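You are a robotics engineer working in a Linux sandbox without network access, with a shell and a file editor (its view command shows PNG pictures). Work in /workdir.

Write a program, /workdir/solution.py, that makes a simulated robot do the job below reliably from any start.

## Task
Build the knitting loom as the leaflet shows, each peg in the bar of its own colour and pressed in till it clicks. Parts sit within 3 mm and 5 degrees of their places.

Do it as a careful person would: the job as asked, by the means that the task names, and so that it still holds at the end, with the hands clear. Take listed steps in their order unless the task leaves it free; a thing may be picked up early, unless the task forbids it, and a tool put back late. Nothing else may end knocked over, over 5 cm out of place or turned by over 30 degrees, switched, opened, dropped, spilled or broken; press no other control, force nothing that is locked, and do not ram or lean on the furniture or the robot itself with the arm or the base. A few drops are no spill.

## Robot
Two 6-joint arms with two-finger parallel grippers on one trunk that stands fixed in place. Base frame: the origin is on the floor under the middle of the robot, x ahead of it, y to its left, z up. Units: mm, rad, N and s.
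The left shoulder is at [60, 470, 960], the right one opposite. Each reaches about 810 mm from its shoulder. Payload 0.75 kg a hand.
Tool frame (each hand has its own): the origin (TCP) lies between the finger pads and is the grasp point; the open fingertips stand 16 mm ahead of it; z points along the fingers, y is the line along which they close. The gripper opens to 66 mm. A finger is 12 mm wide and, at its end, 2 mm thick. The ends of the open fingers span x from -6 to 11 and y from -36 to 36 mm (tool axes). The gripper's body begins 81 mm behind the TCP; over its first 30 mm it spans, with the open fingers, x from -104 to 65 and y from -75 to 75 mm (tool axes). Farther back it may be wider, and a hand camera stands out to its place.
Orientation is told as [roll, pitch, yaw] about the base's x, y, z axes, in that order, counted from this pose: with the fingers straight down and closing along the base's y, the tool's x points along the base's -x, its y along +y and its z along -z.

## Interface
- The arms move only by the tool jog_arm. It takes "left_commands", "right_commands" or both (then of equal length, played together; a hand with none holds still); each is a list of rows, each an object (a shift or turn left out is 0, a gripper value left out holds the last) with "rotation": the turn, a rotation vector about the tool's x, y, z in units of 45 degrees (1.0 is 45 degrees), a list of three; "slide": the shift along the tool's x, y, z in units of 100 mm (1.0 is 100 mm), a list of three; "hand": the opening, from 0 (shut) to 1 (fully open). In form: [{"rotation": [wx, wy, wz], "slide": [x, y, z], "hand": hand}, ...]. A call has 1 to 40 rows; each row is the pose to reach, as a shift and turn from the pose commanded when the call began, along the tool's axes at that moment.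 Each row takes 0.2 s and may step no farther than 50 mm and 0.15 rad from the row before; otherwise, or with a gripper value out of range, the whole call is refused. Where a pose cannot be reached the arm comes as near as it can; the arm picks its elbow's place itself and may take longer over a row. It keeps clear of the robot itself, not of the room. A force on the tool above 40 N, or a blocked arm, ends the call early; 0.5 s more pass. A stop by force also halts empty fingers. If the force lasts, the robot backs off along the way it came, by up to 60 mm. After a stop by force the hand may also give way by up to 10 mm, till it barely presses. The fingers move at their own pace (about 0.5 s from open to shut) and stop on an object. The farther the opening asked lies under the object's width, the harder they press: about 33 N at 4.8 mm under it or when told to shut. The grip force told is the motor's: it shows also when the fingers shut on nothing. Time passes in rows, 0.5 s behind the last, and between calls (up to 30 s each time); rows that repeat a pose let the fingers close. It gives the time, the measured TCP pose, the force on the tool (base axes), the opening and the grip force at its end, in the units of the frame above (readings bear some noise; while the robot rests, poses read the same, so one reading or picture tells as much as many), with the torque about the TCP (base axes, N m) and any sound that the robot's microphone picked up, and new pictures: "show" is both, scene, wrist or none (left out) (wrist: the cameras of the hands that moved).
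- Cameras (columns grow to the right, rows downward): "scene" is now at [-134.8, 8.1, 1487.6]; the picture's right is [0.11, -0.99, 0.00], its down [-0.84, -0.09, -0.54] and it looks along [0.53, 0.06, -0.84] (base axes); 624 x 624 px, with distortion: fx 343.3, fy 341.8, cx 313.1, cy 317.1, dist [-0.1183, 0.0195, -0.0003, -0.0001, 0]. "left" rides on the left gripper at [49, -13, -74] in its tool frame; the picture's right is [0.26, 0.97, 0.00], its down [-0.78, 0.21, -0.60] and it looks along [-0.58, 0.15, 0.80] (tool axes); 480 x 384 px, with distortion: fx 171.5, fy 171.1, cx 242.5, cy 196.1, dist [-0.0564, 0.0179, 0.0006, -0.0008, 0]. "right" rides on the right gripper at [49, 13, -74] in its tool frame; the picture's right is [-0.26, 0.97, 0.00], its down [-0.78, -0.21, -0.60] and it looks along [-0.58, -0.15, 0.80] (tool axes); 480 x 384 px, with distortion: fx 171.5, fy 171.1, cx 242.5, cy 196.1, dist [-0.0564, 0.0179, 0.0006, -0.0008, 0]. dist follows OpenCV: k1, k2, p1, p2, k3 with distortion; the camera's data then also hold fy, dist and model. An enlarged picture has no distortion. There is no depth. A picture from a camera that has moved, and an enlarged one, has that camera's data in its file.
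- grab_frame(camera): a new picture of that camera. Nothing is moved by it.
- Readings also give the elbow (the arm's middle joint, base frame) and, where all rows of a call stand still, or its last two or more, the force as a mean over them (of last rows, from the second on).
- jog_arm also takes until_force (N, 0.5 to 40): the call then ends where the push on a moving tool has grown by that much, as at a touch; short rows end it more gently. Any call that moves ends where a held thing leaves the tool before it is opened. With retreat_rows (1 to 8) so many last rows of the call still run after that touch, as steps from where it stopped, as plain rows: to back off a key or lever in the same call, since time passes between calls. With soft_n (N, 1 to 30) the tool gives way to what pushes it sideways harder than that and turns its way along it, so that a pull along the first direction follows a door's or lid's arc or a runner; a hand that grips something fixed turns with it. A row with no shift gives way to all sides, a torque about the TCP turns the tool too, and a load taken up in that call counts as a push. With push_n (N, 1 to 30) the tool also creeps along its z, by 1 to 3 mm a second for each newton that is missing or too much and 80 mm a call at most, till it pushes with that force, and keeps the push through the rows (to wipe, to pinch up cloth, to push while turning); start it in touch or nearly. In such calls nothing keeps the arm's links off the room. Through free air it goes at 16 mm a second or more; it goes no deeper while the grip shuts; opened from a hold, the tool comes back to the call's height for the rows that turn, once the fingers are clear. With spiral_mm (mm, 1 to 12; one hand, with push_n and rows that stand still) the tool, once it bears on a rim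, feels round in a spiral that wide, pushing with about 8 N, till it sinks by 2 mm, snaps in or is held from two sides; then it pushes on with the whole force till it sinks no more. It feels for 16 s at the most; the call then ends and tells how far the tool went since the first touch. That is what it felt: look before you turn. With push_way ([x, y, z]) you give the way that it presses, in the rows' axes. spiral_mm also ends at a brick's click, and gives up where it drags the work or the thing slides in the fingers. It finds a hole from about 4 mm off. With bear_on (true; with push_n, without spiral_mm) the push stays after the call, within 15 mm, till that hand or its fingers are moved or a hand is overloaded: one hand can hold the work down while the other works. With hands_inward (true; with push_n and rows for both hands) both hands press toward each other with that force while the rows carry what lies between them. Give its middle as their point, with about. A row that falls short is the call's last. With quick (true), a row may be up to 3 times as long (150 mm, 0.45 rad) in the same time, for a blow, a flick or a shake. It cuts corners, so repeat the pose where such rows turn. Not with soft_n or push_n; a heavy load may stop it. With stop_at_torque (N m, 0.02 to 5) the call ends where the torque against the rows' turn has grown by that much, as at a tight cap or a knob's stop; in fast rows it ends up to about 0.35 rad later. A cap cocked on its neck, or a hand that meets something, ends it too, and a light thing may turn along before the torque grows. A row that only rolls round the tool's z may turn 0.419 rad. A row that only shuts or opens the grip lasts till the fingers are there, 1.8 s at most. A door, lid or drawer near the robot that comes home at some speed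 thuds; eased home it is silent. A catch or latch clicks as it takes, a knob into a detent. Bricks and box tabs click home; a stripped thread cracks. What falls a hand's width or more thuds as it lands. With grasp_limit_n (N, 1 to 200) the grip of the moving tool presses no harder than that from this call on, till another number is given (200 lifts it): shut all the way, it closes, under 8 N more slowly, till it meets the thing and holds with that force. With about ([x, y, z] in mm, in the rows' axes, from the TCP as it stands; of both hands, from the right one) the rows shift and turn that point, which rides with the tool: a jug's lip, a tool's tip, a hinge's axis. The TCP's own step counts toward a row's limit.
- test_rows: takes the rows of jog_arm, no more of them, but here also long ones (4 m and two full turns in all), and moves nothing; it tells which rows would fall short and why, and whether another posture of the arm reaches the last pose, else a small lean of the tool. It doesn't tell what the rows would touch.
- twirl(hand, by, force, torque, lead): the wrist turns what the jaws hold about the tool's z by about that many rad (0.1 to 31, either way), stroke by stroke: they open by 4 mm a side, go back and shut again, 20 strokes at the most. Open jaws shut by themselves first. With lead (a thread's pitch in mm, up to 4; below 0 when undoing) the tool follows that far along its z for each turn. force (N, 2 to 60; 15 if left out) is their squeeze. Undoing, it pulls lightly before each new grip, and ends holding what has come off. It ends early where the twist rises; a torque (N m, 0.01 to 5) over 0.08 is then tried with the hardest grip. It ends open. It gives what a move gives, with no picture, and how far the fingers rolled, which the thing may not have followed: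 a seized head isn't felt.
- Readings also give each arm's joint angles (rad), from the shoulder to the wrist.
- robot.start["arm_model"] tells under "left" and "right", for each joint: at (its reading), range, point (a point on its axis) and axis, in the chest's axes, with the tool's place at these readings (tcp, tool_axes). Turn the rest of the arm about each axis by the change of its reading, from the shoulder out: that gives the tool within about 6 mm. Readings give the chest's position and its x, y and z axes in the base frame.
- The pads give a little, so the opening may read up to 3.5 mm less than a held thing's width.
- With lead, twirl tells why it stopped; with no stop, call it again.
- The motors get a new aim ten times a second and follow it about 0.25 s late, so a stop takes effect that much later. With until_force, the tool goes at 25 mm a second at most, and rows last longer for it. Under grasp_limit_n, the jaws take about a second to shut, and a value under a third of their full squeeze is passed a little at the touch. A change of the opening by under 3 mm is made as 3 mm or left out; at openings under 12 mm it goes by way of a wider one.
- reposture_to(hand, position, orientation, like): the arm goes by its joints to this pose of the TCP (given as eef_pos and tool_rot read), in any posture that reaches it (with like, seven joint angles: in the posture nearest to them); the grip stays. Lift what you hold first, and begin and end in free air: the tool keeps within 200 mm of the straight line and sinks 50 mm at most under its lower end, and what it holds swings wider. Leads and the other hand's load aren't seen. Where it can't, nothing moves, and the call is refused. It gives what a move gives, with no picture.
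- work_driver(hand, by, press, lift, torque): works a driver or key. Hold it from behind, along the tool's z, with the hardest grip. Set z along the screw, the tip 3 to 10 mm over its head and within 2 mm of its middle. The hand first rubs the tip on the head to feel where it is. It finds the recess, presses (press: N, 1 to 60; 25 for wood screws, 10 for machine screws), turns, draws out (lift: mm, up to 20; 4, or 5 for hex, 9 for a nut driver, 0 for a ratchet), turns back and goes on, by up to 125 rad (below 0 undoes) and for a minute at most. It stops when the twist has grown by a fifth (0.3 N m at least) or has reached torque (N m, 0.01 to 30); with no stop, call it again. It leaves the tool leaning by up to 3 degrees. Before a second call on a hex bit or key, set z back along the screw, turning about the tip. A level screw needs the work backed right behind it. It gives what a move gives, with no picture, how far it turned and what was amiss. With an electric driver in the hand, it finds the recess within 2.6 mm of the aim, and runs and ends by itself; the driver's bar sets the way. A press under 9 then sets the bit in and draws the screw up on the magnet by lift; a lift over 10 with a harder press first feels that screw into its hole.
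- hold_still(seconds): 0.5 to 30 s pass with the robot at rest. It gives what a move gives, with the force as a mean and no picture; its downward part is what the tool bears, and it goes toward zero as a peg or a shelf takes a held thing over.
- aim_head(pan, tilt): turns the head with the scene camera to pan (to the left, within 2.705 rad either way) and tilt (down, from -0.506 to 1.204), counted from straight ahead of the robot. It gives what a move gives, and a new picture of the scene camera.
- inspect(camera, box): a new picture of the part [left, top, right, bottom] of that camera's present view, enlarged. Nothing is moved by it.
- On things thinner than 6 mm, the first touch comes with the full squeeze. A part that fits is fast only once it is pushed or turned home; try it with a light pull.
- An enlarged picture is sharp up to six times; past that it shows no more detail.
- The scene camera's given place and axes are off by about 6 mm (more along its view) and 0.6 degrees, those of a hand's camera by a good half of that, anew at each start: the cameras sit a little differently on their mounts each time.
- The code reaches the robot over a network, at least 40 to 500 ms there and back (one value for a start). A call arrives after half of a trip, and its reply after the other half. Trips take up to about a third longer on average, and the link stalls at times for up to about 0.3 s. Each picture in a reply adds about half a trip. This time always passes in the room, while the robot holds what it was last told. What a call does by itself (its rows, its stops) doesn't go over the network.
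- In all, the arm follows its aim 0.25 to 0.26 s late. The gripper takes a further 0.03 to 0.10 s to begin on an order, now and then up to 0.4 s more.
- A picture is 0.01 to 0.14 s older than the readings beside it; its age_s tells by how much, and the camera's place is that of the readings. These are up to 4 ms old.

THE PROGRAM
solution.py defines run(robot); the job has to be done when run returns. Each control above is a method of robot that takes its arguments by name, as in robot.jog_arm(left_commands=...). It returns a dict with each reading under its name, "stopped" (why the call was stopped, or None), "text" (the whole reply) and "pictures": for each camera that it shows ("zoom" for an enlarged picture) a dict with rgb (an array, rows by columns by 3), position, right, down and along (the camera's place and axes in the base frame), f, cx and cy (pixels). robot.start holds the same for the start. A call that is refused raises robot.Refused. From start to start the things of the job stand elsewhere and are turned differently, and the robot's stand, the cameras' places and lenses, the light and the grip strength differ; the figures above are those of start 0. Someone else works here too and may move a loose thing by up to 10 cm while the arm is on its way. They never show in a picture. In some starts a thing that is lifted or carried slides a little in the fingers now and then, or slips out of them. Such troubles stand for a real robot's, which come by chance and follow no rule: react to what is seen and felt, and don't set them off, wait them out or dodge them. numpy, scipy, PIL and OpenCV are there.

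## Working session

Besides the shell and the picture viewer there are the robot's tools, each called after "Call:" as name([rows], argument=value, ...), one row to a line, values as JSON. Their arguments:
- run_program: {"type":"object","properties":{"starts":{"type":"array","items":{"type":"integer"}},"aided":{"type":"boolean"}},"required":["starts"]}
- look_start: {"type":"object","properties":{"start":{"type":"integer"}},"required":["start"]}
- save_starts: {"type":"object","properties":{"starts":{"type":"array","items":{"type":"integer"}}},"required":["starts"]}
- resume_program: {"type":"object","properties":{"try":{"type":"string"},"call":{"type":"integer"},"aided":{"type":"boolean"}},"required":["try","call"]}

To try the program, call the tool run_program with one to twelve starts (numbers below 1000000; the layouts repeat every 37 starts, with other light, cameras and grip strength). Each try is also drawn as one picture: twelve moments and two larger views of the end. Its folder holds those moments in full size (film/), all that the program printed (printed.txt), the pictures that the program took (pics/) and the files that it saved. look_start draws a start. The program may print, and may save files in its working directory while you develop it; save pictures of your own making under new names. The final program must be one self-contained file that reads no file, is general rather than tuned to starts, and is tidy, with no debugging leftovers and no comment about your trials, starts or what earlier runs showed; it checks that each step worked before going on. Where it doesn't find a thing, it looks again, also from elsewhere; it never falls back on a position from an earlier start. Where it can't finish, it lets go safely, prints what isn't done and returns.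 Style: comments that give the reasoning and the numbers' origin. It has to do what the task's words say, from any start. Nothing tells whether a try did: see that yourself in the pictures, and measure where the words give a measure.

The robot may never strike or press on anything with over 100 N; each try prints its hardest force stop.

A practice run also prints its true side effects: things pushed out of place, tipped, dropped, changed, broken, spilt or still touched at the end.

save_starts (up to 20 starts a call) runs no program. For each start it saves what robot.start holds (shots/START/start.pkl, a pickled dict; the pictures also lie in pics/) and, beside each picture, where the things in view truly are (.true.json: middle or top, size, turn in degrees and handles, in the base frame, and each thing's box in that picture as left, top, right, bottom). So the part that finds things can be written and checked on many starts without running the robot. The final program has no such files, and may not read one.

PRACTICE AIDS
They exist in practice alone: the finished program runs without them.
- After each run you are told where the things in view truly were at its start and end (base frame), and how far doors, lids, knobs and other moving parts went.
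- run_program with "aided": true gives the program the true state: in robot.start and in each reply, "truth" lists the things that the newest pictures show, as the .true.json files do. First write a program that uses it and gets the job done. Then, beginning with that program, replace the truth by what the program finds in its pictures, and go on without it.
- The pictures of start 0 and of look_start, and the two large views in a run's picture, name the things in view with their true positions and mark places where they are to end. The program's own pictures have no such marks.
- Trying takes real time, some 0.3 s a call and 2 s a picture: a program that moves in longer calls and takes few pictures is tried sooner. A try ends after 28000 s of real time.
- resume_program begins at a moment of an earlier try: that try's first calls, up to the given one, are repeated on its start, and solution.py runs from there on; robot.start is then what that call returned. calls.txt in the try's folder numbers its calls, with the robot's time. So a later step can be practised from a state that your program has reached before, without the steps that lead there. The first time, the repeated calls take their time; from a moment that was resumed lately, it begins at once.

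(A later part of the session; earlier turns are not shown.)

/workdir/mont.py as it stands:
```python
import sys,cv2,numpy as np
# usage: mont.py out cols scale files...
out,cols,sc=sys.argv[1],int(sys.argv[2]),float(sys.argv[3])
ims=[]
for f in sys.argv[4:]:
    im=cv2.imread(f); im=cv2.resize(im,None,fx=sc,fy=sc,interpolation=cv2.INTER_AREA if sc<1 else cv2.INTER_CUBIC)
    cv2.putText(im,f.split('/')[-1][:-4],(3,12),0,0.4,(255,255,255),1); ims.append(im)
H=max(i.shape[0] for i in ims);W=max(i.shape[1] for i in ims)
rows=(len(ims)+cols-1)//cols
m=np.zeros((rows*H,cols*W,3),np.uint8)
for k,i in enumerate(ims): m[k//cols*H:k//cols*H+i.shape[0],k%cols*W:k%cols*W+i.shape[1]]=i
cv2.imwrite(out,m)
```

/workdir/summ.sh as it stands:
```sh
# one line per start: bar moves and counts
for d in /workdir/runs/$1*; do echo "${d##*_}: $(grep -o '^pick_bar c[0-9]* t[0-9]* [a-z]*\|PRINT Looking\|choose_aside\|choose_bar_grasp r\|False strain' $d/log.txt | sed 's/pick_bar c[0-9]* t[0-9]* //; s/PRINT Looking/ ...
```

Call:
run_program(starts=[111,112,113,114,115,116,117,118,119,120,124,129], aided=true)

```text
start 111: the program ran to its end; ended at 1049 s after 546 calls; force stops 0; side effects: none; picture: runs/038_start111/film.png
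truly, at the start (base frame, mm): loom bar middle [474.0, 150.0, 749.0], turned -15.0 degrees; loom bar middle [476.0, 72.0, 749.0], turned -2.0 degrees; loom bar middle [304.0, 123.0, 749.0], turned 87.0 degrees; loom bar middle [624.0, 114.0, 749.0], turned 85.0 degrees; loom peg middle [442.0, -87.0, 770.0], turned 92.0 degrees; loom peg middle [550.0, -83.0, 770.0], turned 92.0 degrees; loom peg middle [405.0, -50.0, 770.0], turned 92.0 degrees; loom peg middle [513.0, -47.0, 770.0], turned 92.0 degrees; loom peg middle [477.0, -48.0, 770.0], turned 92.0 degrees; loom peg middle [585.0, -44.0, 770.0], turned 92.0 degrees; loom peg middle [514.0, -85.0, 770.0], turned 92.0 degrees; loom peg middle [586.0, -82.0, 770.0], turned 92.0 degrees; loom peg middle [441.0, -49.0, 770.0], turned 92.0 degrees; loom peg middle [478.0, -86.0, 770.0], turned 92.0 degrees; loom peg middle [549.0, -46.0, 770.0], turned 92.0 degrees; loom peg middle [406.0, -88.0, 770.0], turned 92.0 degrees
truly, at the end (base frame, mm): loom bar middle [359.0, 126.0, 749.0], turned -10.0 degrees; loom bar middle [345.0, 37.0, 749.0], turned -10.0 degrees; loom bar middle [308.0, 89.0, 749.0], turned 81.0 degrees; loom bar middle [396.0, 74.0, 749.0], turned 81.0 degrees; loom peg middle [403.0, 118.0, 768.0], turned 151.0 degrees; loom peg middle [315.0, 133.0, 768.0], turned 125.0 degrees; loom peg middle [300.0, 45.0, 768.0], turned 106.0 degrees; loom peg middle [360.0, 35.0, 768.0], turned 91.0 degrees; loom peg middle [344.0, 128.0, 768.0], turned 174.0 degrees; loom peg middle [374.0, 123.0, 768.0], turned 126.0 degrees; loom peg middle [389.0, 30.0, 768.0], turned 107.0 degrees; loom peg middle [330.0, 40.0, 768.0], turned 131.0 degrees; loom peg middle [442.0, -50.0, 770.0], turned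 90.0 degrees; loom peg middle [478.0, -87.0, 770.0], turned 90.0 degrees; loom peg middle [550.0, -49.0, 770.0], turned 90.0 degrees; loom peg middle [406.0, -87.0, 770.0], turned 90.0 degrees
Looking again: cannot make out the teal peg.
The teal peg has slipped out of the fingers.
Looking again: cannot make out the teal peg.
The teal peg has slipped out of the fingers.
Looking again: cannot make out the pink peg.
The pink peg has slipped out of the fingers.
The loom is built: four bars joined and twelve pegs clicked in.

start 112: the program ran to its end; ended at 933 s after 564 calls; force stops 0; side effects: none; picture: runs/038_start112/film.png
truly, at the start (base frame, mm): loom bar middle [419.0, 169.0, 749.0], turned 27.0 degrees; loom bar middle [469.0, 56.0, 749.0], turned 9.0 degrees; loom bar middle [305.0, 89.0, 749.0], turned 101.0 degrees; loom bar middle [575.0, 41.0, 749.0], turned 86.0 degrees; loom peg middle [370.0, -88.0, 770.0], turned 91.0 degrees; loom peg middle [478.0, -85.0, 770.0], turned 91.0 degrees; loom peg middle [333.0, -51.0, 770.0], turned 91.0 degrees; loom peg middle [441.0, -48.0, 770.0], turned 91.0 degrees; loom peg middle [405.0, -49.0, 770.0], turned 91.0 degrees; loom peg middle [513.0, -46.0, 770.0], turned 91.0 degrees; loom peg middle [442.0, -86.0, 770.0], turned 91.0 degrees; loom peg middle [514.0, -84.0, 770.0], turned 91.0 degrees; loom peg middle [369.0, -50.0, 770.0], turned 91.0 degrees; loom peg middle [406.0, -87.0, 770.0], turned 91.0 degrees; loom peg middle [477.0, -47.0, 770.0], turned 91.0 degrees; loom peg middle [334.0, -89.0, 770.0], turned 91.0 degrees
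truly, at the end (base frame, mm): loom bar middle [368.0, 115.0, 749.0], turned -19.0 degrees; loom bar middle [338.0, 31.0, 749.0], turned -19.0 degrees; loom bar middle [311.0, 88.0, 749.0], turned 70.0 degrees; loom bar middle [396.0, 58.0, 749.0], turned 70.0 degrees; loom peg middle [326.0, 130.0, 768.0], turned 141.0 degrees; loom peg middle [354.0, 120.0, 768.0], turned 144.0 degrees; loom peg middle [324.0, 35.0, 768.0], turned -147.0 degrees; loom peg middle [380.0, 16.0, 768.0], turned 71.0 degrees; loom peg middle [411.0, 101.0, 768.0], turned 79.0 degrees; loom peg middle [383.0, 110.0, 768.0], turned 117.0 degrees; loom peg middle [352.0, 26.0, 768.0], turned 108.0 degrees; loom peg middle [295.0, 45.0, 768.0], turned 114.0 degrees; loom peg middle [368.0, -45.0, 770.0], turned 92.0 degrees; loom peg middle [405.0, -82.0, 770.0], turned 91.0 degrees; loom peg middle [475.0, -43.0, 770.0], turned 91.0 degrees; loom peg middle [333.0, -83.0, 770.0], turned 91.0 degrees
Looking again: cannot make out the yellow bar.
Looking again: cannot make out the pink peg.
The pink peg has slipped out of the fingers.
Looking again: cannot make out the teal peg.
The teal peg has slipped out of the fingers.
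Looking again: cannot make out the pink peg.
The pink peg has slipped out of the fingers.
The loom is built: four bars joined and twelve pegs clicked in.

start 113: the program ran to its end; ended at 1398 s after 756 calls; force stops 0; side effects: none; picture: runs/038_start113/film.png
truly, at the start (base frame, mm): loom bar middle [425.0, 167.0, 749.0], turned 6.0 degrees; loom bar middle [479.0, 81.0, 749.0], turned -3.0 degrees; loom bar middle [357.0, 63.0, 749.0], turned 91.0 degrees; loom bar middle [615.0, 146.0, 749.0], turned 123.0 degrees; loom peg middle [447.0, -72.0, 770.0], turned 72.0 degrees; loom peg middle [550.0, -105.0, 770.0], turned 72.0 degrees; loom peg middle [425.0, -25.0, 770.0], turned 72.0 degrees; loom peg middle [528.0, -58.0, 770.0], turned 72.0 degrees; loom peg middle [493.0, -47.0, 770.0], turned 72.0 degrees; loom peg middle [596.0, -80.0, 770.0], turned 72.0 degrees; loom peg middle [516.0, -94.0, 770.0], turned 72.0 degrees; loom peg middle [584.0, -117.0, 770.0], turned 72.0 degrees; loom peg middle [459.0, -36.0, 770.0], turned 72.0 degrees; loom peg middle [482.0, -83.0, 770.0], turned 72.0 degrees; loom peg middle [562.0, -69.0, 770.0], turned 72.0 degrees; loom peg middle [413.0, -61.0, 770.0], turned 72.0 degrees
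truly, at the end (base frame, mm): loom bar middle [339.0, 110.0, 749.0], turned 36.0 degrees; loom bar middle [392.0, 37.0, 749.0], turned 36.0 degrees; loom bar middle [329.0, 47.0, 749.0], turned 126.0 degrees; loom bar middle [402.0, 99.0, 749.0], turned 126.0 degrees; loom peg middle [327.0, 101.0, 768.0], turned -163.0 degrees; loom peg middle [303.0, 84.0, 768.0], turned 82.0 degrees; loom peg middle [428.0, 63.0, 768.0], turned 79.0 degrees; loom peg middle [380.0, 28.0, 768.0], turned 142.0 degrees; loom peg middle [376.0, 136.0, 768.0], turned 56.0 degrees; loom peg middle [351.0, 119.0, 768.0], turned 75.0 degrees; loom peg middle [404.0, 45.0, 768.0], turned 76.0 degrees; loom peg middle [355.0, 10.0, 768.0], turned 115.0 degrees; loom peg middle [457.0, -30.0, 770.0], turned 70.0 degrees; loom peg middle [479.0, -77.0, 770.0], turned 70.0 degrees; loom peg middle [558.0, -67.0, 770.0], turned 70.0 degrees; loom peg middle [412.0, -53.0, 770.0], turned 70.0 degrees
Looking again: cannot make out the teal peg.
The teal peg has slipped out of the fingers.
Looking again: cannot make out the pink peg.
The pink peg has slipped out of the fingers.
Looking again: the teal peg did not click.
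Looking again: the arm falls short.
Looking again: the hand does not settle.
The loom is built: four bars joined and twelve pegs clicked in.

start 114: the program ran to its end; ended at 1396 s after 771 calls; force stops 0; side effects: none; picture: runs/038_start114/film.png
truly, at the start (base frame, mm): loom bar middle [460.0, 190.0, 749.0], turned 9.0 degrees; loom bar middle [464.0, 98.0, 749.0], turned -32.0 degrees; loom bar middle [332.0, 165.0, 749.0], turned 84.0 degrees; loom bar middle [611.0, 116.0, 749.0], turned 85.0 degrees; loom peg middle [457.0, -103.0, 770.0], turned 106.0 degrees; loom peg middle [561.0, -73.0, 770.0], turned 106.0 degrees; loom peg middle [412.0, -76.0, 770.0], turned 106.0 degrees; loom peg middle [516.0, -47.0, 770.0], turned 106.0 degrees; loom peg middle [482.0, -56.0, 770.0], turned 106.0 degrees; loom peg middle [586.0, -27.0, 770.0], turned 106.0 degrees; loom peg middle [527.0, -83.0, 770.0], turned 106.0 degrees; loom peg middle [596.0, -64.0, 770.0], turned 106.0 degrees; loom peg middle [447.0, -66.0, 770.0], turned 106.0 degrees; loom peg middle [492.0, -93.0, 770.0], turned 106.0 degrees; loom peg middle [551.0, -37.0, 770.0], turned 106.0 degrees; loom peg middle [423.0, -113.0, 770.0], turned 106.0 degrees
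truly, at the end (base frame, mm): loom bar middle [383.0, 88.0, 749.0], turned -33.0 degrees; loom bar middle [335.0, 12.0, 749.0], turned -33.0 degrees; loom bar middle [321.0, 74.0, 749.0], turned -123.0 degrees; loom bar middle [397.0, 26.0, 749.0], turned 57.0 degrees; loom peg middle [396.0, 80.0, 768.0], turned 51.0 degrees; loom peg middle [421.0, 64.0, 768.0], turned -159.0 degrees; loom peg middle [373.0, -12.0, 768.0], turned 100.0 degrees; loom peg middle [322.0, 20.0, 768.0], turned 129.0 degrees; loom peg middle [346.0, 113.0, 768.0], turned 137.0 degrees; loom peg middle [371.0, 96.0, 768.0], turned 140.0 degrees; loom peg middle [297.0, 36.0, 768.0], turned 134.0 degrees; loom peg middle [348.0, 4.0, 768.0], turned 115.0 degrees; loom peg middle [446.0, -66.0, 770.0], turned 104.0 degrees; loom peg middle [491.0, -93.0, 770.0], turned 116.0 degrees; loom peg middle [551.0, -39.0, 770.0], turned 105.0 degrees; loom peg middle [421.0, -111.0, 770.0], turned 105.0 degrees
Looking again: the yellow bar does not go into its place.
Looking again: the yellow bar does not go into its place.
Looking again: stopped in row 6 (left hand): the held thing left the tool; the commanded pose is now the measured one.
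The yellow bar has slipped out of the fingers.
Looking again: cannot make out the teal peg.
The teal peg has slipped out of the fingers.
Looking again: cannot make out the teal peg.
The teal peg has slipped out of the fingers.
Looking again: cannot make out the teal peg.
The teal peg has slipped out of the fingers.
The loom is built: four bars joined and twelve pegs clicked in.

start 115: the program ran to its end; ended at 852 s after 453 calls; force stops 0; side effects: none; picture: runs/038_start115/film.png
truly, at the start (base frame, mm): loom bar middle [427.0, 262.0, 749.0], turned 23.0 degrees; loom bar middle [404.0, 118.0, 749.0], turned 2.0 degrees; loom bar middle [309.0, 219.0, 749.0], turned 79.0 degrees; loom bar middle [620.0, 193.0, 749.0], turned 114.0 degrees; loom peg middle [423.0, 8.0, 770.0], turned 100.0 degrees; loom peg middle [530.0, 27.0, 770.0], turned 100.0 degrees; loom peg middle [381.0, 39.0, 770.0], turned 100.0 degrees; loom peg middle [488.0, 58.0, 770.0], turned 100.0 degrees; loom peg middle [452.0, 52.0, 770.0], turned 100.0 degrees; loom peg middle [558.0, 70.0, 770.0], turned 100.0 degrees; loom peg middle [494.0, 21.0, 770.0], turned 100.0 degrees; loom peg middle [565.0, 33.0, 770.0], turned 100.0 degrees; loom peg middle [417.0, 45.0, 770.0], turned 100.0 degrees; loom peg middle [459.0, 14.0, 770.0], turned 100.0 degrees; loom peg middle [523.0, 64.0, 770.0], turned 100.0 degrees; loom peg middle [388.0, 2.0, 770.0], turned 100.0 degrees
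truly, at the end (base frame, mm): loom bar middle [486.0, 246.0, 749.0], turned -34.0 degrees; loom bar middle [436.0, 171.0, 749.0], turned -34.0 degrees; loom bar middle [424.0, 234.0, 749.0], turned 56.0 degrees; loom bar middle [498.0, 183.0, 749.0], turned 56.0 degrees; loom peg middle [449.0, 272.0, 768.0], turned 107.0 degrees; loom peg middle [474.0, 255.0, 768.0], turned 89.0 degrees; loom peg middle [449.0, 163.0, 768.0], turned 124.0 degrees; loom peg middle [399.0, 197.0, 768.0], turned 75.0 degrees; loom peg middle [499.0, 238.0, 768.0], turned 119.0 degrees; loom peg middle [523.0, 221.0, 768.0], turned 127.0 degrees; loom peg middle [474.0, 146.0, 768.0], turned 109.0 degrees; loom peg middle [424.0, 180.0, 768.0], turned 80.0 degrees; loom peg middle [418.0, 51.0, 770.0], turned 102.0 degrees; loom peg middle [460.0, 20.0, 770.0], turned 113.0 degrees; loom peg middle [525.0, 70.0, 770.0], turned 100.0 degrees; loom peg middle [389.0, 8.0, 770.0], turned 102.0 degrees
Looking again: cannot make out the pink bar.
Looking again: cannot make out the teal peg.
The teal peg has slipped out of the fingers.
Looking again: cannot make out the pink peg.
The pink peg has slipped out of the fingers.
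The loom is built: four bars joined and twelve pegs clicked in.

start 116: the program ran to its end; ended at 770 s after 432 calls; force stops 0; side effects: none; picture: runs/038_start116/film.png
truly, at the start (base frame, mm): loom bar middle [448.0, 144.0, 749.0], turned 5.0 degrees; loom bar middle [474.0, 37.0, 749.0], turned -9.0 degrees; loom bar middle [316.0, 83.0, 749.0], turned 120.0 degrees; loom bar middle [600.0, 141.0, 749.0], turned 97.0 degrees; loom peg middle [412.0, -91.0, 770.0], turned 89.0 degrees; loom peg middle [520.0, -92.0, 770.0], turned 89.0 degrees; loom peg middle [377.0, -53.0, 770.0], turned 89.0 degrees; loom peg middle [485.0, -54.0, 770.0], turned 89.0 degrees; loom peg middle [449.0, -53.0, 770.0], turned 89.0 degrees; loom peg middle [557.0, -55.0, 770.0], turned 89.0 degrees; loom peg middle [484.0, -92.0, 770.0], turned 89.0 degrees; loom peg middle [556.0, -93.0, 770.0], turned 89.0 degrees; loom peg middle [413.0, -53.0, 770.0], turned 89.0 degrees; loom peg middle [448.0, -91.0, 770.0], turned 89.0 degrees; loom peg middle [521.0, -54.0, 770.0], turned 89.0 degrees; loom peg middle [376.0, -91.0, 770.0], turned 89.0 degrees
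truly, at the end (base frame, mm): loom bar middle [376.0, 115.0, 749.0], turned -18.0 degrees; loom bar middle [348.0, 29.0, 749.0], turned -18.0 degrees; loom bar middle [320.0, 86.0, 749.0], turned -108.0 degrees; loom bar middle [405.0, 58.0, 749.0], turned 72.0 degrees; loom peg middle [334.0, 129.0, 768.0], turned 129.0 degrees; loom peg middle [434.0, -31.0, 746.0], turned -79.0 degrees; loom peg middle [377.0, -52.0, 770.0], turned 89.0 degrees; loom peg middle [391.0, 15.0, 768.0], turned 101.0 degrees; loom peg middle [419.0, 101.0, 768.0], turned 142.0 degrees; loom peg middle [391.0, 110.0, 768.0], turned 134.0 degrees; loom peg middle [306.0, 43.0, 768.0], turned 117.0 degrees; loom peg middle [556.0, -92.0, 770.0], turned 89.0 degrees; loom peg middle [412.0, -53.0, 770.0], turned 89.0 degrees; loom peg middle [448.0, -90.0, 770.0], turned 89.0 degrees; loom peg middle [520.0, -55.0, 770.0], turned 89.0 degrees; loom peg middle [376.0, -89.0, 770.0], turned 89.0 degrees
Looking again: cannot make out the teal peg.
The teal peg has slipped out of the fingers.
Looking again: the teal peg is out of reach.
Looking again: the teal peg is out of reach.
Looking again: the teal peg is out of reach.
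Looking again: the teal peg is out of reach.
Looking again: the teal peg is out of reach.
Looking again: the teal peg is out of reach.
Looking again: the teal peg is out of reach.
Looking again: the teal peg is out of reach.
Not done: a pink peg, a pink peg, a teal peg

start 117: the program ran to its end; ended at 941 s after 564 calls; force stops 0; side effects: none; picture: runs/038_start117/film.png
truly, at the start (base frame, mm): loom bar middle [430.0, 179.0, 749.0], turned 18.0 degrees; loom bar middle [435.0, 79.0, 749.0], turned -2.0 degrees; loom bar middle [334.0, 69.0, 749.0], turned 90.0 degrees; loom bar middle [552.0, 82.0, 749.0], turned 85.0 degrees; loom peg middle [421.0, -102.0, 770.0], turned 93.0 degrees; loom peg middle [529.0, -96.0, 770.0], turned 93.0 degrees; loom peg middle [383.0, -66.0, 770.0], turned 93.0 degrees; loom peg middle [491.0, -60.0, 770.0], turned 93.0 degrees; loom peg middle [455.0, -62.0, 770.0], turned 93.0 degrees; loom peg middle [563.0, -56.0, 770.0], turned 93.0 degrees; loom peg middle [493.0, -98.0, 770.0], turned 93.0 degrees; loom peg middle [565.0, -94.0, 770.0], turned 93.0 degrees; loom peg middle [419.0, -64.0, 770.0], turned 93.0 degrees; loom peg middle [457.0, -100.0, 770.0], turned 93.0 degrees; loom peg middle [527.0, -58.0, 770.0], turned 93.0 degrees; loom peg middle [385.0, -104.0, 770.0], turned 93.0 degrees
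truly, at the end (base frame, mm): loom bar middle [362.0, 103.0, 749.0], turned -11.0 degrees; loom bar middle [345.0, 14.0, 749.0], turned -11.0 degrees; loom bar middle [309.0, 67.0, 749.0], turned 79.0 degrees; loom bar middle [398.0, 50.0, 749.0], turned 79.0 degrees; loom peg middle [348.0, 106.0, 768.0], turned 152.0 degrees; loom peg middle [406.0, 94.0, 768.0], turned 123.0 degrees; loom peg middle [301.0, 23.0, 768.0], turned 73.0 degrees; loom peg middle [326.0, -89.0, 746.0], turned -14.0 degrees; loom peg middle [318.0, 111.0, 768.0], turned 134.0 degrees; loom peg middle [377.0, 100.0, 768.0], turned 113.0 degrees; loom peg middle [465.0, -89.0, 766.0], turned -152.0 degrees; loom peg middle [389.0, 6.0, 768.0], turned 116.0 degrees; loom peg middle [422.0, -63.0, 770.0], turned 92.0 degrees; loom peg middle [459.0, -99.0, 770.0], turned 92.0 degrees; loom peg middle [529.0, -58.0, 770.0], turned 92.0 degrees; loom peg middle [387.0, -102.0, 770.0], turned 92.0 degrees
Looking again: the yellow bar does not go into its place.
Looking again: cannot make out the pink peg.
The pink peg has slipped out of the fingers.
Looking again: cannot make out the pink peg.
The pink peg has slipped out of the fingers.
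Looking again: no way to stand the pink peg up.
Looking again: no way to stand the pink peg up.
Looking again: no way to stand the pink peg up.
Looking again: no way to stand the pink peg up.
Looking again: no way to stand the pink peg up.
Looking again: no way to stand the pink peg up.
Looking again: no way to stand the pink peg up.
Looking again: no way to stand the pink peg up.
Not done: a pink peg, a pink peg

start 118: the program ran to its end; ended at 1083 s after 523 calls; force stops 0; side effects: none; picture: runs/038_start118/film.png
truly, at the start (base frame, mm): loom bar middle [456.0, 178.0, 749.0], turned 1.0 degrees; loom bar middle [489.0, 83.0, 749.0], turned -2.0 degrees; loom bar middle [306.0, 193.0, 749.0], turned 105.0 degrees; loom bar middle [607.0, 100.0, 749.0], turned 105.0 degrees; loom peg middle [388.0, -87.0, 770.0], turned 99.0 degrees; loom peg middle [495.0, -70.0, 770.0], turned 99.0 degrees; loom peg middle [347.0, -55.0, 770.0], turned 99.0 degrees; loom peg middle [453.0, -38.0, 770.0], turned 99.0 degrees; loom peg middle [418.0, -44.0, 770.0], turned 99.0 degrees; loom peg middle [525.0, -27.0, 770.0], turned 99.0 degrees; loom peg middle [459.0, -76.0, 770.0], turned 99.0 degrees; loom peg middle [530.0, -65.0, 770.0], turned 99.0 degrees; loom peg middle [382.0, -49.0, 770.0], turned 99.0 degrees; loom peg middle [424.0, -81.0, 770.0], turned 99.0 degrees; loom peg middle [489.0, -33.0, 770.0], turned 99.0 degrees; loom peg middle [353.0, -93.0, 770.0], turned 99.0 degrees
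truly, at the end (base frame, mm): loom bar middle [368.0, 87.0, 749.0], turned 0.0 degrees; loom bar middle [368.0, -3.0, 749.0], turned 1.0 degrees; loom bar middle [323.0, 42.0, 749.0], turned 90.0 degrees; loom bar middle [413.0, 43.0, 749.0], turned 90.0 degrees; loom peg middle [413.0, 87.0, 768.0], turned 136.0 degrees; loom peg middle [323.0, 87.0, 768.0], turned 115.0 degrees; loom peg middle [323.0, -3.0, 768.0], turned 83.0 degrees; loom peg middle [346.0, 161.0, 746.0], turned 111.0 degrees; loom peg middle [503.0, 219.0, 746.0], turned 135.0 degrees; loom peg middle [383.0, 87.0, 768.0], turned 121.0 degrees; loom peg middle [413.0, -2.0, 768.0], turned 102.0 degrees; loom peg middle [530.0, -66.0, 770.0], turned 97.0 degrees; loom peg middle [384.0, -44.0, 770.0], turned 97.0 degrees; loom peg middle [423.0, -78.0, 770.0], turned 97.0 degrees; loom peg middle [491.0, -32.0, 770.0], turned 96.0 degrees; loom peg middle [352.0, -85.0, 770.0], turned 101.0 degrees
Looking again: cannot make out the pink bar.
Looking again: cannot make out the teal peg.
The teal peg has slipped out of the fingers.
Looking again: cannot make out the pink peg.
The pink peg has slipped out of the fingers.
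Looking again: the fingers do not get down round the teal peg.
Looking again: the fingers do not get down round the teal peg.
Looking again: cannot make out how the teal peg lies.
Looking again: the fingers do not get down round the teal peg.
Looking again: the fingers do not get down round the teal peg.
Looking again: the fingers do not get down round the teal peg.
Looking again: the fingers do not get down round the teal peg.
Looking again: the fingers do not get down round the teal peg.
Not done: a pink peg, a pink peg, a teal peg

start 119: the program ran to its end; ended at 420 s after 213 calls; force stops 0; side effects: none; picture: runs/038_start119/film.png
truly, at the start (base frame, mm): loom bar middle [452.0, 133.0, 749.0], turned -17.0 degrees; loom bar middle [438.0, 44.0, 749.0], turned 15.0 degrees; loom bar middle [338.0, 167.0, 749.0], turned 101.0 degrees; loom bar middle [621.0, 86.0, 749.0], turned 116.0 degrees; loom peg middle [400.0, -73.0, 770.0], turned 83.0 degrees; loom peg middle [507.0, -87.0, 770.0], turned 83.0 degrees; loom peg middle [369.0, -31.0, 770.0], turned 83.0 degrees; loom peg middle [476.0, -45.0, 770.0], turned 83.0 degrees; loom peg middle [440.0, -40.0, 770.0], turned 83.0 degrees; loom peg middle [547.0, -54.0, 770.0], turned 83.0 degrees; loom peg middle [471.0, -83.0, 770.0], turned 83.0 degrees; loom peg middle [543.0, -92.0, 770.0], turned 83.0 degrees; loom peg middle [405.0, -36.0, 770.0], turned 83.0 degrees; loom peg middle [435.0, -78.0, 770.0], turned 83.0 degrees; loom peg middle [512.0, -50.0, 770.0], turned 83.0 degrees; loom peg middle [364.0, -69.0, 770.0], turned 83.0 degrees
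truly, at the end (base frame, mm): loom bar middle [357.0, 129.0, 749.0], turned -17.0 degrees; loom bar middle [332.0, 43.0, 749.0], turned -17.0 degrees; loom bar middle [301.0, 99.0, 749.0], turned 74.0 degrees; loom bar middle [387.0, 73.0, 749.0], turned 74.0 degrees; loom peg middle [399.0, -71.0, 770.0], turned 83.0 degrees; loom peg middle [506.0, -86.0, 770.0], turned 82.0 degrees; loom peg middle [368.0, -29.0, 770.0], turned 83.0 degrees; loom peg middle [475.0, -43.0, 770.0], turned 82.0 degrees; loom peg middle [424.0, 102.0, 746.0], turned -20.0 degrees; loom peg middle [547.0, -53.0, 770.0], turned 82.0 degrees; loom peg middle [470.0, -81.0, 770.0], turned 82.0 degrees; loom peg middle [542.0, -91.0, 770.0], turned 82.0 degrees; loom peg middle [404.0, -34.0, 770.0], turned 83.0 degrees; loom peg middle [435.0, -76.0, 770.0], turned 82.0 degrees; loom peg middle [511.0, -48.0, 770.0], turned 82.0 degrees; loom peg middle [364.0, -67.0, 770.0], turned 83.0 degrees
Looking again: cannot make out the yellow bar.
Looking again: cannot make out the teal peg.
The teal peg has slipped out of the fingers.
Looking again: no way to stand the teal peg up.
Looking again: no way to stand the teal peg up.
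Looking again: no way to stand the teal peg up.
Looking again: no way to stand the teal peg up.
Looking again: no way to stand the teal peg up.
Looking again: no way to stand the teal peg up.
Looking again: no way to stand the teal peg up.
Not done: a pink peg, a pink peg, a teal peg, a teal peg, a pink peg, a pink peg, a teal peg, a teal peg

start 120: the program ran to its end; ended at 1287 s after 770 calls; force stops 0; side effects: none; picture: runs/038_start120/film.png
truly, at the start (base frame, mm): loom bar middle [428.0, 169.0, 749.0], turned -4.0 degrees; loom bar middle [441.0, 68.0, 749.0], turned -19.0 degrees; loom bar middle [303.0, 186.0, 749.0], turned 86.0 degrees; loom bar middle [572.0, 166.0, 749.0], turned 58.0 degrees; loom peg middle [412.0, -59.0, 770.0], turned 85.0 degrees; loom peg middle [519.0, -68.0, 770.0], turned 85.0 degrees; loom peg middle [379.0, -18.0, 770.0], turned 85.0 degrees; loom peg middle [487.0, -27.0, 770.0], turned 85.0 degrees; loom peg middle [451.0, -24.0, 770.0], turned 85.0 degrees; loom peg middle [559.0, -33.0, 770.0], turned 85.0 degrees; loom peg middle [484.0, -65.0, 770.0], turned 85.0 degrees; loom peg middle [555.0, -71.0, 770.0], turned 85.0 degrees; loom peg middle [415.0, -21.0, 770.0], turned 85.0 degrees; loom peg middle [448.0, -62.0, 770.0], turned 85.0 degrees; loom peg middle [523.0, -30.0, 770.0], turned 85.0 degrees; loom peg middle [376.0, -56.0, 770.0], turned 85.0 degrees
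truly, at the end (base frame, mm): loom bar middle [403.0, 150.0, 749.0], turned -16.0 degrees; loom bar middle [377.0, 64.0, 749.0], turned -16.0 degrees; loom bar middle [347.0, 119.0, 749.0], turned 73.0 degrees; loom bar middle [433.0, 95.0, 749.0], turned 73.0 degrees; loom peg middle [360.0, 162.0, 768.0], turned -159.0 degrees; loom peg middle [418.0, 146.0, 768.0], turned 127.0 degrees; loom peg middle [327.0, 117.0, 746.0], turned -7.0 degrees; loom peg middle [420.0, 52.0, 768.0], turned 91.0 degrees; loom peg middle [446.0, 138.0, 768.0], turned 100.0 degrees; loom peg middle [389.0, 154.0, 768.0], turned 88.0 degrees; loom peg middle [333.0, 76.0, 768.0], turned 117.0 degrees; loom peg middle [391.0, 60.0, 768.0], turned 84.0 degrees; loom peg middle [418.0, -21.0, 770.0], turned 85.0 degrees; loom peg middle [451.0, -62.0, 770.0], turned 85.0 degrees; loom peg middle [526.0, -31.0, 770.0], turned 85.0 degrees; loom peg middle [379.0, -55.0, 770.0], turned 85.0 degrees
Looking again: the purple bar does not go into its place.
Looking again: the purple bar does not go into its place.
Looking again: cannot make out the teal peg.
The teal peg has slipped out of the fingers.
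Looking again: cannot make out the pink peg.
The pink peg has slipped out of the fingers.
Looking again: cannot make out the pink peg.
The pink peg has slipped out of the fingers.
Looking again: the pink peg is out of reach.
Looking again: the pink peg is out of reach.
Looking again: the pink peg is out of reach.
Looking again: the pink peg is out of reach.
Looking again: the pink peg is out of reach.
Looking again: the pink peg is out of reach.
Looking again: the pink peg is out of reach.
Not done: a pink peg

start 124: the program ran to its end; ended at 1186 s after 675 calls; force stops 1, the hardest at 40 N; side effects: none; picture: runs/038_start124/film.png
truly, at the start (base frame, mm): loom bar middle [433.0, 193.0, 749.0], turned 9.0 degrees; loom bar middle [483.0, 81.0, 749.0], turned 5.0 degrees; loom bar middle [285.0, 74.0, 749.0], turned 95.0 degrees; loom bar middle [590.0, 66.0, 749.0], turned 101.0 degrees; loom peg middle [425.0, -120.0, 770.0], turned 92.0 degrees; loom peg middle [533.0, -116.0, 770.0], turned 92.0 degrees; loom peg middle [388.0, -83.0, 770.0], turned 92.0 degrees; loom peg middle [495.0, -79.0, 770.0], turned 92.0 degrees; loom peg middle [459.0, -81.0, 770.0], turned 92.0 degrees; loom peg middle [567.0, -77.0, 770.0], turned 92.0 degrees; loom peg middle [497.0, -117.0, 770.0], turned 92.0 degrees; loom peg middle [569.0, -115.0, 770.0], turned 92.0 degrees; loom peg middle [423.0, -82.0, 770.0], turned 92.0 degrees; loom peg middle [461.0, -118.0, 770.0], turned 92.0 degrees; loom peg middle [531.0, -78.0, 770.0], turned 92.0 degrees; loom peg middle [389.0, -121.0, 770.0], turned 92.0 degrees
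truly, at the end (base frame, mm): loom bar middle [380.0, 92.0, 749.0], turned -27.0 degrees; loom bar middle [340.0, 13.0, 749.0], turned -27.0 degrees; loom bar middle [320.0, 73.0, 749.0], turned 63.0 degrees; loom bar middle [400.0, 32.0, 749.0], turned 63.0 degrees; loom peg middle [394.0, 86.0, 768.0], turned 70.0 degrees; loom peg middle [367.0, 99.0, 768.0], turned 104.0 degrees; loom peg middle [327.0, 19.0, 768.0], turned 87.0 degrees; loom peg middle [300.0, 33.0, 768.0], turned 114.0 degrees; loom peg middle [420.0, 72.0, 768.0], turned 69.0 degrees; loom peg middle [340.0, 113.0, 768.0], turned 135.0 degrees; loom peg middle [380.0, -8.0, 768.0], turned 107.0 degrees; loom peg middle [353.0, 6.0, 768.0], turned 83.0 degrees; loom peg middle [423.0, -80.0, 770.0], turned 91.0 degrees; loom peg middle [459.0, -117.0, 770.0], turned 91.0 degrees; loom peg middle [531.0, -79.0, 770.0], turned 91.0 degrees; loom peg middle [387.0, -118.0, 770.0], turned 91.0 degrees
Looking again: cannot make out the teal peg.
The teal peg has slipped out of the fingers.
Looking again: cannot make out the teal peg.
The teal peg has slipped out of the fingers.
Looking again: stopped in row 1 (right hand): the force on the tool passed its limit at 40 N (the readings are from after the stop); the commanded pose is now the measured one.
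Looking again: cannot make out the teal peg.
The teal peg has slipped out of the fingers.
Looking again: the arm falls short.
Looking again: the hand's camera knows nothing that it sees.
The loom is built: four bars joined and twelve pegs clicked in.

start 129: the program ran to its end; ended at 1426 s after 730 calls; force stops 0; side effects: none; picture: runs/038_start129/film.png
truly, at the start (base frame, mm): loom bar middle [427.0, 173.0, 749.0], turned -25.0 degrees; loom bar middle [411.0, 60.0, 749.0], turned -34.0 degrees; loom bar middle [297.0, 96.0, 749.0], turned 89.0 degrees; loom bar middle [601.0, 126.0, 749.0], turned 76.0 degrees; loom peg middle [441.0, -98.0, 770.0], turned 89.0 degrees; loom peg middle [549.0, -99.0, 770.0], turned 89.0 degrees; loom peg middle [406.0, -59.0, 770.0], turned 89.0 degrees; loom peg middle [514.0, -61.0, 770.0], turned 89.0 degrees; loom peg middle [478.0, -60.0, 770.0], turned 89.0 degrees; loom peg middle [586.0, -62.0, 770.0], turned 89.0 degrees; loom peg middle [513.0, -99.0, 770.0], turned 89.0 degrees; loom peg middle [585.0, -100.0, 770.0], turned 89.0 degrees; loom peg middle [442.0, -60.0, 770.0], turned 89.0 degrees; loom peg middle [477.0, -98.0, 770.0], turned 89.0 degrees; loom peg middle [550.0, -61.0, 770.0], turned 89.0 degrees; loom peg middle [405.0, -97.0, 770.0], turned 89.0 degrees
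truly, at the end (base frame, mm): loom bar middle [377.0, 108.0, 749.0], turned -20.0 degrees; loom bar middle [347.0, 23.0, 749.0], turned -20.0 degrees; loom bar middle [319.0, 81.0, 749.0], turned 70.0 degrees; loom bar middle [404.0, 50.0, 749.0], turned 70.0 degrees; loom peg middle [391.0, 103.0, 768.0], turned 114.0 degrees; loom peg middle [419.0, 93.0, 768.0], turned 114.0 degrees; loom peg middle [389.0, 7.0, 768.0], turned 79.0 degrees; loom peg middle [361.0, 18.0, 768.0], turned -110.0 degrees; loom peg middle [335.0, 123.0, 768.0], turned 139.0 degrees; loom peg middle [363.0, 113.0, 768.0], turned 118.0 degrees; loom peg middle [490.0, -39.0, 746.0], turned 86.0 degrees; loom peg middle [304.0, 38.0, 768.0], turned 153.0 degrees; loom peg middle [442.0, -59.0, 770.0], turned 87.0 degrees; loom peg middle [477.0, -98.0, 770.0], turned 88.0 degrees; loom peg middle [550.0, -63.0, 770.0], turned 89.0 degrees; loom peg middle [405.0, -95.0, 770.0], turned 88.0 degrees
Looking again: cannot make out the pink bar.
Looking again: cannot make out the pink peg.
The pink peg has slipped out of the fingers.
Looking again: cannot make out the pink peg.
The pink peg has slipped out of the fingers.
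Looking again: cannot make out the pink peg.
The pink peg has slipped out of the fingers.
Looking again: the pink peg does not go into its place.
Looking again: the pink peg is out of reach.
Looking again: the pink peg is out of reach.
Looking again: the pink peg is out of reach.
Looking again: the pink peg is out of reach.
Looking again: the pink peg is out of reach.
Looking again: the pink peg is out of reach.
Looking again: the pink peg is out of reach.
Looking again: the pink peg is out of reach.
Not done: a pink peg
```

```bash
cd /workdir; cat > sh.sh <<'E'
# sh.sh RUN from to : compact log
sed -n "$2,$3p" /workdir/runs/$1/log.txt | grep -v "${X:-choose_socket}" | sed 's/ close z / /; s/\[ *-\?[0-9.]\+ \+-\?[0-9.]\+ \+-\?[0-9.]\+ \+-\?[0-9.]\+ \+-\?[0-9.]\+ \+-\?[0-9.]\+ *\]//; s/^ *//; s/ODD.*grip/grip/; s/  */ /g' | cut -c1-${W:-130}
E
sh summ.sh 038 | cut -c1-200; grep -n 'does not go\|left the tool' runs/038_start{114,117,120}/log.txt | cut -c1-100; n=$(grep -n 'does not go' runs/038_start114/log.txt | head -1 | cut -d: -f1); sh sh.sh 038_start114 $((n-62)) $((n+5))
```

```text
start111: yellow> teal pink pink yellow purple~> purple ! ! !  | pink 1.4 0.1 | NO 6 END calls 546 clock 1047.2 real 1313
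start112: yellow ! yellow> teal pink yellow purple~> purple ! ! !  | pink 0.9 0.2 | NO 8 END calls 564 clock 932.5 real 1263
start113: yellow> teal pink yellow purple ! ! ! ! !  | pink 0.8 0.4 | NO 12 END calls 756 clock 1396.4 real 1763
start114: yellow> teal pink yellow ! !> pink yellow ! yellow purple~> purple ! ! !  | pink 0.6 0.8 1.7 0.8 0.6 0.2 | NO 11 END calls 771 clock 1394.4 real 1780
start115: teal pink pink ! pink yellow purple ! !  | pink 2.0 0.2 0.4 | NO 6 END calls 453 clock 850.5 real 1074
start116: yellow> teal pink pink yellow purple ! ! ! ! ! ! ! ! !  | pink 1.3 0.9 0.7 0.2 | NO 2 END calls 432 clock 769.9 real 971
start117: yellow> pink> teal pink yellow !> pink yellow purple~> purple ! ! ! ! ! ! ! ! ! !  | pink 0.2 1.8 1.1 0.6 0.3 | NO 4 END calls 564 clock 941.0 real 1187
start118: teal pink ! pink yellow purple~> purple ! ! ! ! ! ! ! ! ! !  | pink 0.6 1.1 0.5 | NO 8 END calls 523 clock 1083.2 real 1282
start119: yellow ! teal pink yellow purple~> purple ! ! ! ! ! ! ! !  | pink 0.7 0.6 0.2 0.7 | NO 5 END calls 213 clock 419.7 real 475
start120: teal pink pink yellow purple~> purple !> yellow> yellow purple !> yellow> yellow purple ! ! ! ! ! ! ! ! ! !  | pink 1.4 1.0 0.4 3.0 1.4 1.1 4.2 0.7 1.0 | NO 6 END calls 770 clock 1286.7 real
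start124: pink> teal yellow> pink yellow purple~> purple ! ! ! ! ! !  | pink 0.5 | NO 7 END calls 675 clock 1185.7 real 1534
start129: yellow> pink> teal pink ! pink yellow purple~> purple ! ! ! ! ! ! ! ! ! ! ! !  | pink 1.1 0.4 | NO 9 END calls 730 clock 1425.7 real 1732
runs/038_start114/log.txt:111:PRINT Looking again: the yellow bar does not go into its place.
runs/038_start114/log.txt:165:PRINT Looking again: the yellow bar does not go into its place.
runs/038_start114/log.txt:213:   TEXT 226 jog_arm stopped in row 6 (left hand): the held thing left 
runs/038_start114/log.txt:214:   KEYS {'stopped in row 6 (left hand)': 'the held thing left the tool
runs/038_start114/log.txt:215:PRINT Looking again: stopped in row 6 (left hand): the held thing left
runs/038_start117/log.txt:133:PRINT Looking again: the yellow bar does not go into its place.
runs/038_start120/log.txt:185:PRINT Looking again: the purple bar does not go into its place.
runs/038_start120/log.txt:313:PRINT Looking again: the purple bar does not go into its place.
pick_bar c52 t96 pink bar
choose_bar_grasp left [ 2.51 0. 20.96] z[ 0.15 0. -0.99] y[0. 1. 0.] True strain 0.0 
v016 c55 l wide w OK pinkbarb 199:0.99 
v017 c57 l close w OK pinkbarb 189:0.98 
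miss 1.42 h21.2 a0.2 F[ 3. -3. 3.] w31.8 lag[-3. 2.3 -7.9] 
v018 c59 l close w OK pinkbarb 185:0.99 
miss 0.55 h-1.5 a0.2 F[-1. 1. 3.] w31.8 lag[-3. 2.3 -7.9] 
seek_held 159:0.99 [ 5.03 0.09 18.65] x[-56.65 0.04 8.6 ] z[ -8.6 0.18 -56.65] w18.9 
lay c62 t114 left
v019 c65 l wide w OK tealbarb 256:0.97 pinkbarb 159:0.98 grip [ 5.1 0.1 18.6] [ -9. 0. -57.]
v020 c67 l OK tealbarb 153:0.95 pinkbarb 161:0.94 grip [ 5. 0.2 18.5] [ -9. 0. -57.]
miss 1.66 h7.1 a0.5 F[ 2. -4. 2.] w18.9 lag[-2.6 1.5 -6.5] 
v021 c69 l OK tealbarb 139:0.98 pinkbarb 140:0.99 grip [ 5. 0.2 18.5] [ -9. 0. -57.]
miss 0.48 h5.5 a0.2 F[ 2. -3. 2.] w18.9 lag[-2.6 1.5 -6.4] 
v022 c71 l OK tealbarb 138:0.98 pinkbarb 143:0.96 grip [ 5. 0.2 18.5] [ -9. 0. -57.]
miss 1.06 h0.5 a0.3 F[-2. 2. 4.] w18.9 lag[-2.6 1.5 -6.4] 
v023 c74 l OK tealbarb 142:0.98 pinkbarb 137:0.98 grip [ 5. 0.2 18.5] [ -9. 0. -57.]
miss 0.78 h5.6 a0.3 F[ 2. -3. 2.] w18.9 lag[-2.8 1.9 -6.1] 
v024 c76 l OK tealbarb 133:0.93 pinkbarb 142:0.97 grip [ 5. 0.2 18.5] [ -9. 0. -57.]
miss 0.36 h0.5 a0.2 F[ 0. -2. 4.] w18.9 lag[-2.8 1.9 -6.1] 
survey c78 t140
v025 c81 h wide z OK tealbarb 304:0.96 pinkbarb 314:0.94 yellowbb 320:0.98 purplebb 313:0.93 racka 1774:0.85 
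v026 c82 h OK tealbarb 299:0.98 pinkbarb 315:0.97 yellowbb 176:0.97 purplebb 0:0.50 racka 1145:0.82 
check_bars [1, 2] 0.38 0.59 106.23 174.56 
pick_bar c82 t146 yellow bar
choose_bar_grasp left [-3. 0. 20.] z[ 0. 0. -1.] y[-0. -1. 0.] True strain 0.0 
v027 c85 l wide w OK yellowbb 169:0.59 
v028 c87 l close w OK yellowbb 161:0.62 
miss 0.14 h21.2 a0.4 F[ 2. -3. 4.] w31.8 lag[-4.2 1.2 -7.3] 
v029 c89 l close w OK yellowbb 161:0.62 
miss 1.47 h-1.0 a0.3 F[-0. -0. 3.] w31.8 lag[-4.2 1.2 -7.3] 
seek_held 154:0.52 [ 2.67 0.25 17.68] x[57.29 -0.17 -0.92] z[ -0.91 0.02 -57.29] w19.2 
lay c92 t164 left
v030 c95 l wide w OK tealbarb 248:0.96 yellowbb 152:0.49 grip [ 2.5 0.3 18. ] [ -1. 0. -57.]
v031 c97 l OK tealbarb 214:0.99 yellowbb 85:0.53 grip [ 2.4 0.4 17.9] [ -0. 0. -57.]
miss 1.69 h23.2 a0.4 F[ 2. -4. 3.] w19.2 lag[-4.3 1. -6.3] 
v032 c99 l OK tealbarb 214:0.99 yellowbb 73:0.47 grip [ 2.3 0.5 18.1] [ -0. 0. -57.]
miss 1.63 h22.2 a0.3 F[ 2. -3. 3.] w19.2 lag[-3.5 1.4 -6.4] 
v033 c101 l OK tealbarb 211:0.99 yellowbb 72:0.48 grip [ 2.3 0.5 18.1] [ -0. 0. -57.]
miss 0.85 h22.1 a0.3 F[ 2. -3. 3.] w19.2 lag[-3.9 1.1 -6.4] 
v034 c103 l OK tealbarb 213:0.99 yellowbb 98:0.56 grip [ 2.1 0.5 18.2] [ -0. 0. -57.]
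miss 0.99 h12.6 a0.5 F[ 0. -2. 2.] w19.2 lag[-3.9 1.1 -6.4] 
notch_offset 0.74 
notch_offset 0.90 
v035 c105 l OK tealbarb 211:0.95 yellowbb 100:0.56 grip [ 2. 0.5 18.1] [ 0. 0. -57.]
miss 0.85 h9.6 a1.0 F[-2. 5. 11.] w19.2 lag[-3.9 1.1 -6.4] 
notch_offset 0.57 
v036 c108 l NO tealbarb 214:0.97 yellowbb 74:0.36 grip [ 2. 0.5 18.1] [ 0. 0. -57.]
v037 c109 l wide w OK tealbarb 225:0.99 yellowbb 148:0.60 grip [ 2.1 0.4 18.2] [ 0. 0. -57.]
v038 c110 l OK tealbarb 212:0.99 yellowbb 76:0.40 grip [ 2.1 0.4 18.1] [ 0. 0. -57.]
miss 2.79 h21.2 a0.6 F[ 2. -3. 3.] w19.2 lag[-4. 1.2 -6.2] 
v039 c112 l NO tealbarb 213:0.97 yellowbb 73:0.39 grip [ 2.1 0.4 18.1] [ 0. 0. -57.]
v040 c113 l wide w OK tealbarb 227:0.99 yellowbb 144:0.59 grip [ 2.1 0.4 18.2] [ 0. 0. -57.]
v041 c114 l NO tealbarb 213:0.99 yellowbb 73:0.39 grip [ 2.1 0.4 18.2] [ 0. 0. -57.]
miss 0.66 h22.5 a0.3 F[ 2. -4. 2.] w19.2 lag[-3.9 0.7 -6.3] 
v042 c116 l OK tealbarb 214:0.97 yellowbb 94:0.52 grip [ 2. 0.5 18.1] [ 1. 0. -57.]
miss 0.70 h11.7 a0.3 F[ 0. -1. 3.] w19.2 lag[-3.9 0.7 -6.3] 
notch_offset 0.55 
notch_offset 0.80 
v043 c118 l OK tealbarb 212:0.97 yellowbb 99:0.55 grip [ 1.9 0.5 18. ] [ 1. 0. -57.]
miss 0.78 h9.5 a1.0 F[-2. 3. 8.] w19.2 lag[-3.9 0.7 -6.3] 
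notch_offset 0.54 
PRINT Looking again: the yellow bar does not go into its place.
survey c119 t202
v044 c123 h wide z OK tealbarb 309:0.94 pinkbarb 314:0.96 purplebb 313:0.93 racka 1772:0.85 
v045 c124 h OK tealbarb 304:0.99 pinkbarb 314:0.96 purplebb 0:0.50 racka 1107:0.79 
check_bars [1, 2] 1.19 0.80 461.65 175.23 
lay c124 t211 left
```

```bash
cd /workdir; r=runs/038_start114; python3 mont.py m.png 2 1 $r/v028.jpg $r/v030.jpg $r/v034.jpg $r/v035.jpg
```

```text
(no output)
```

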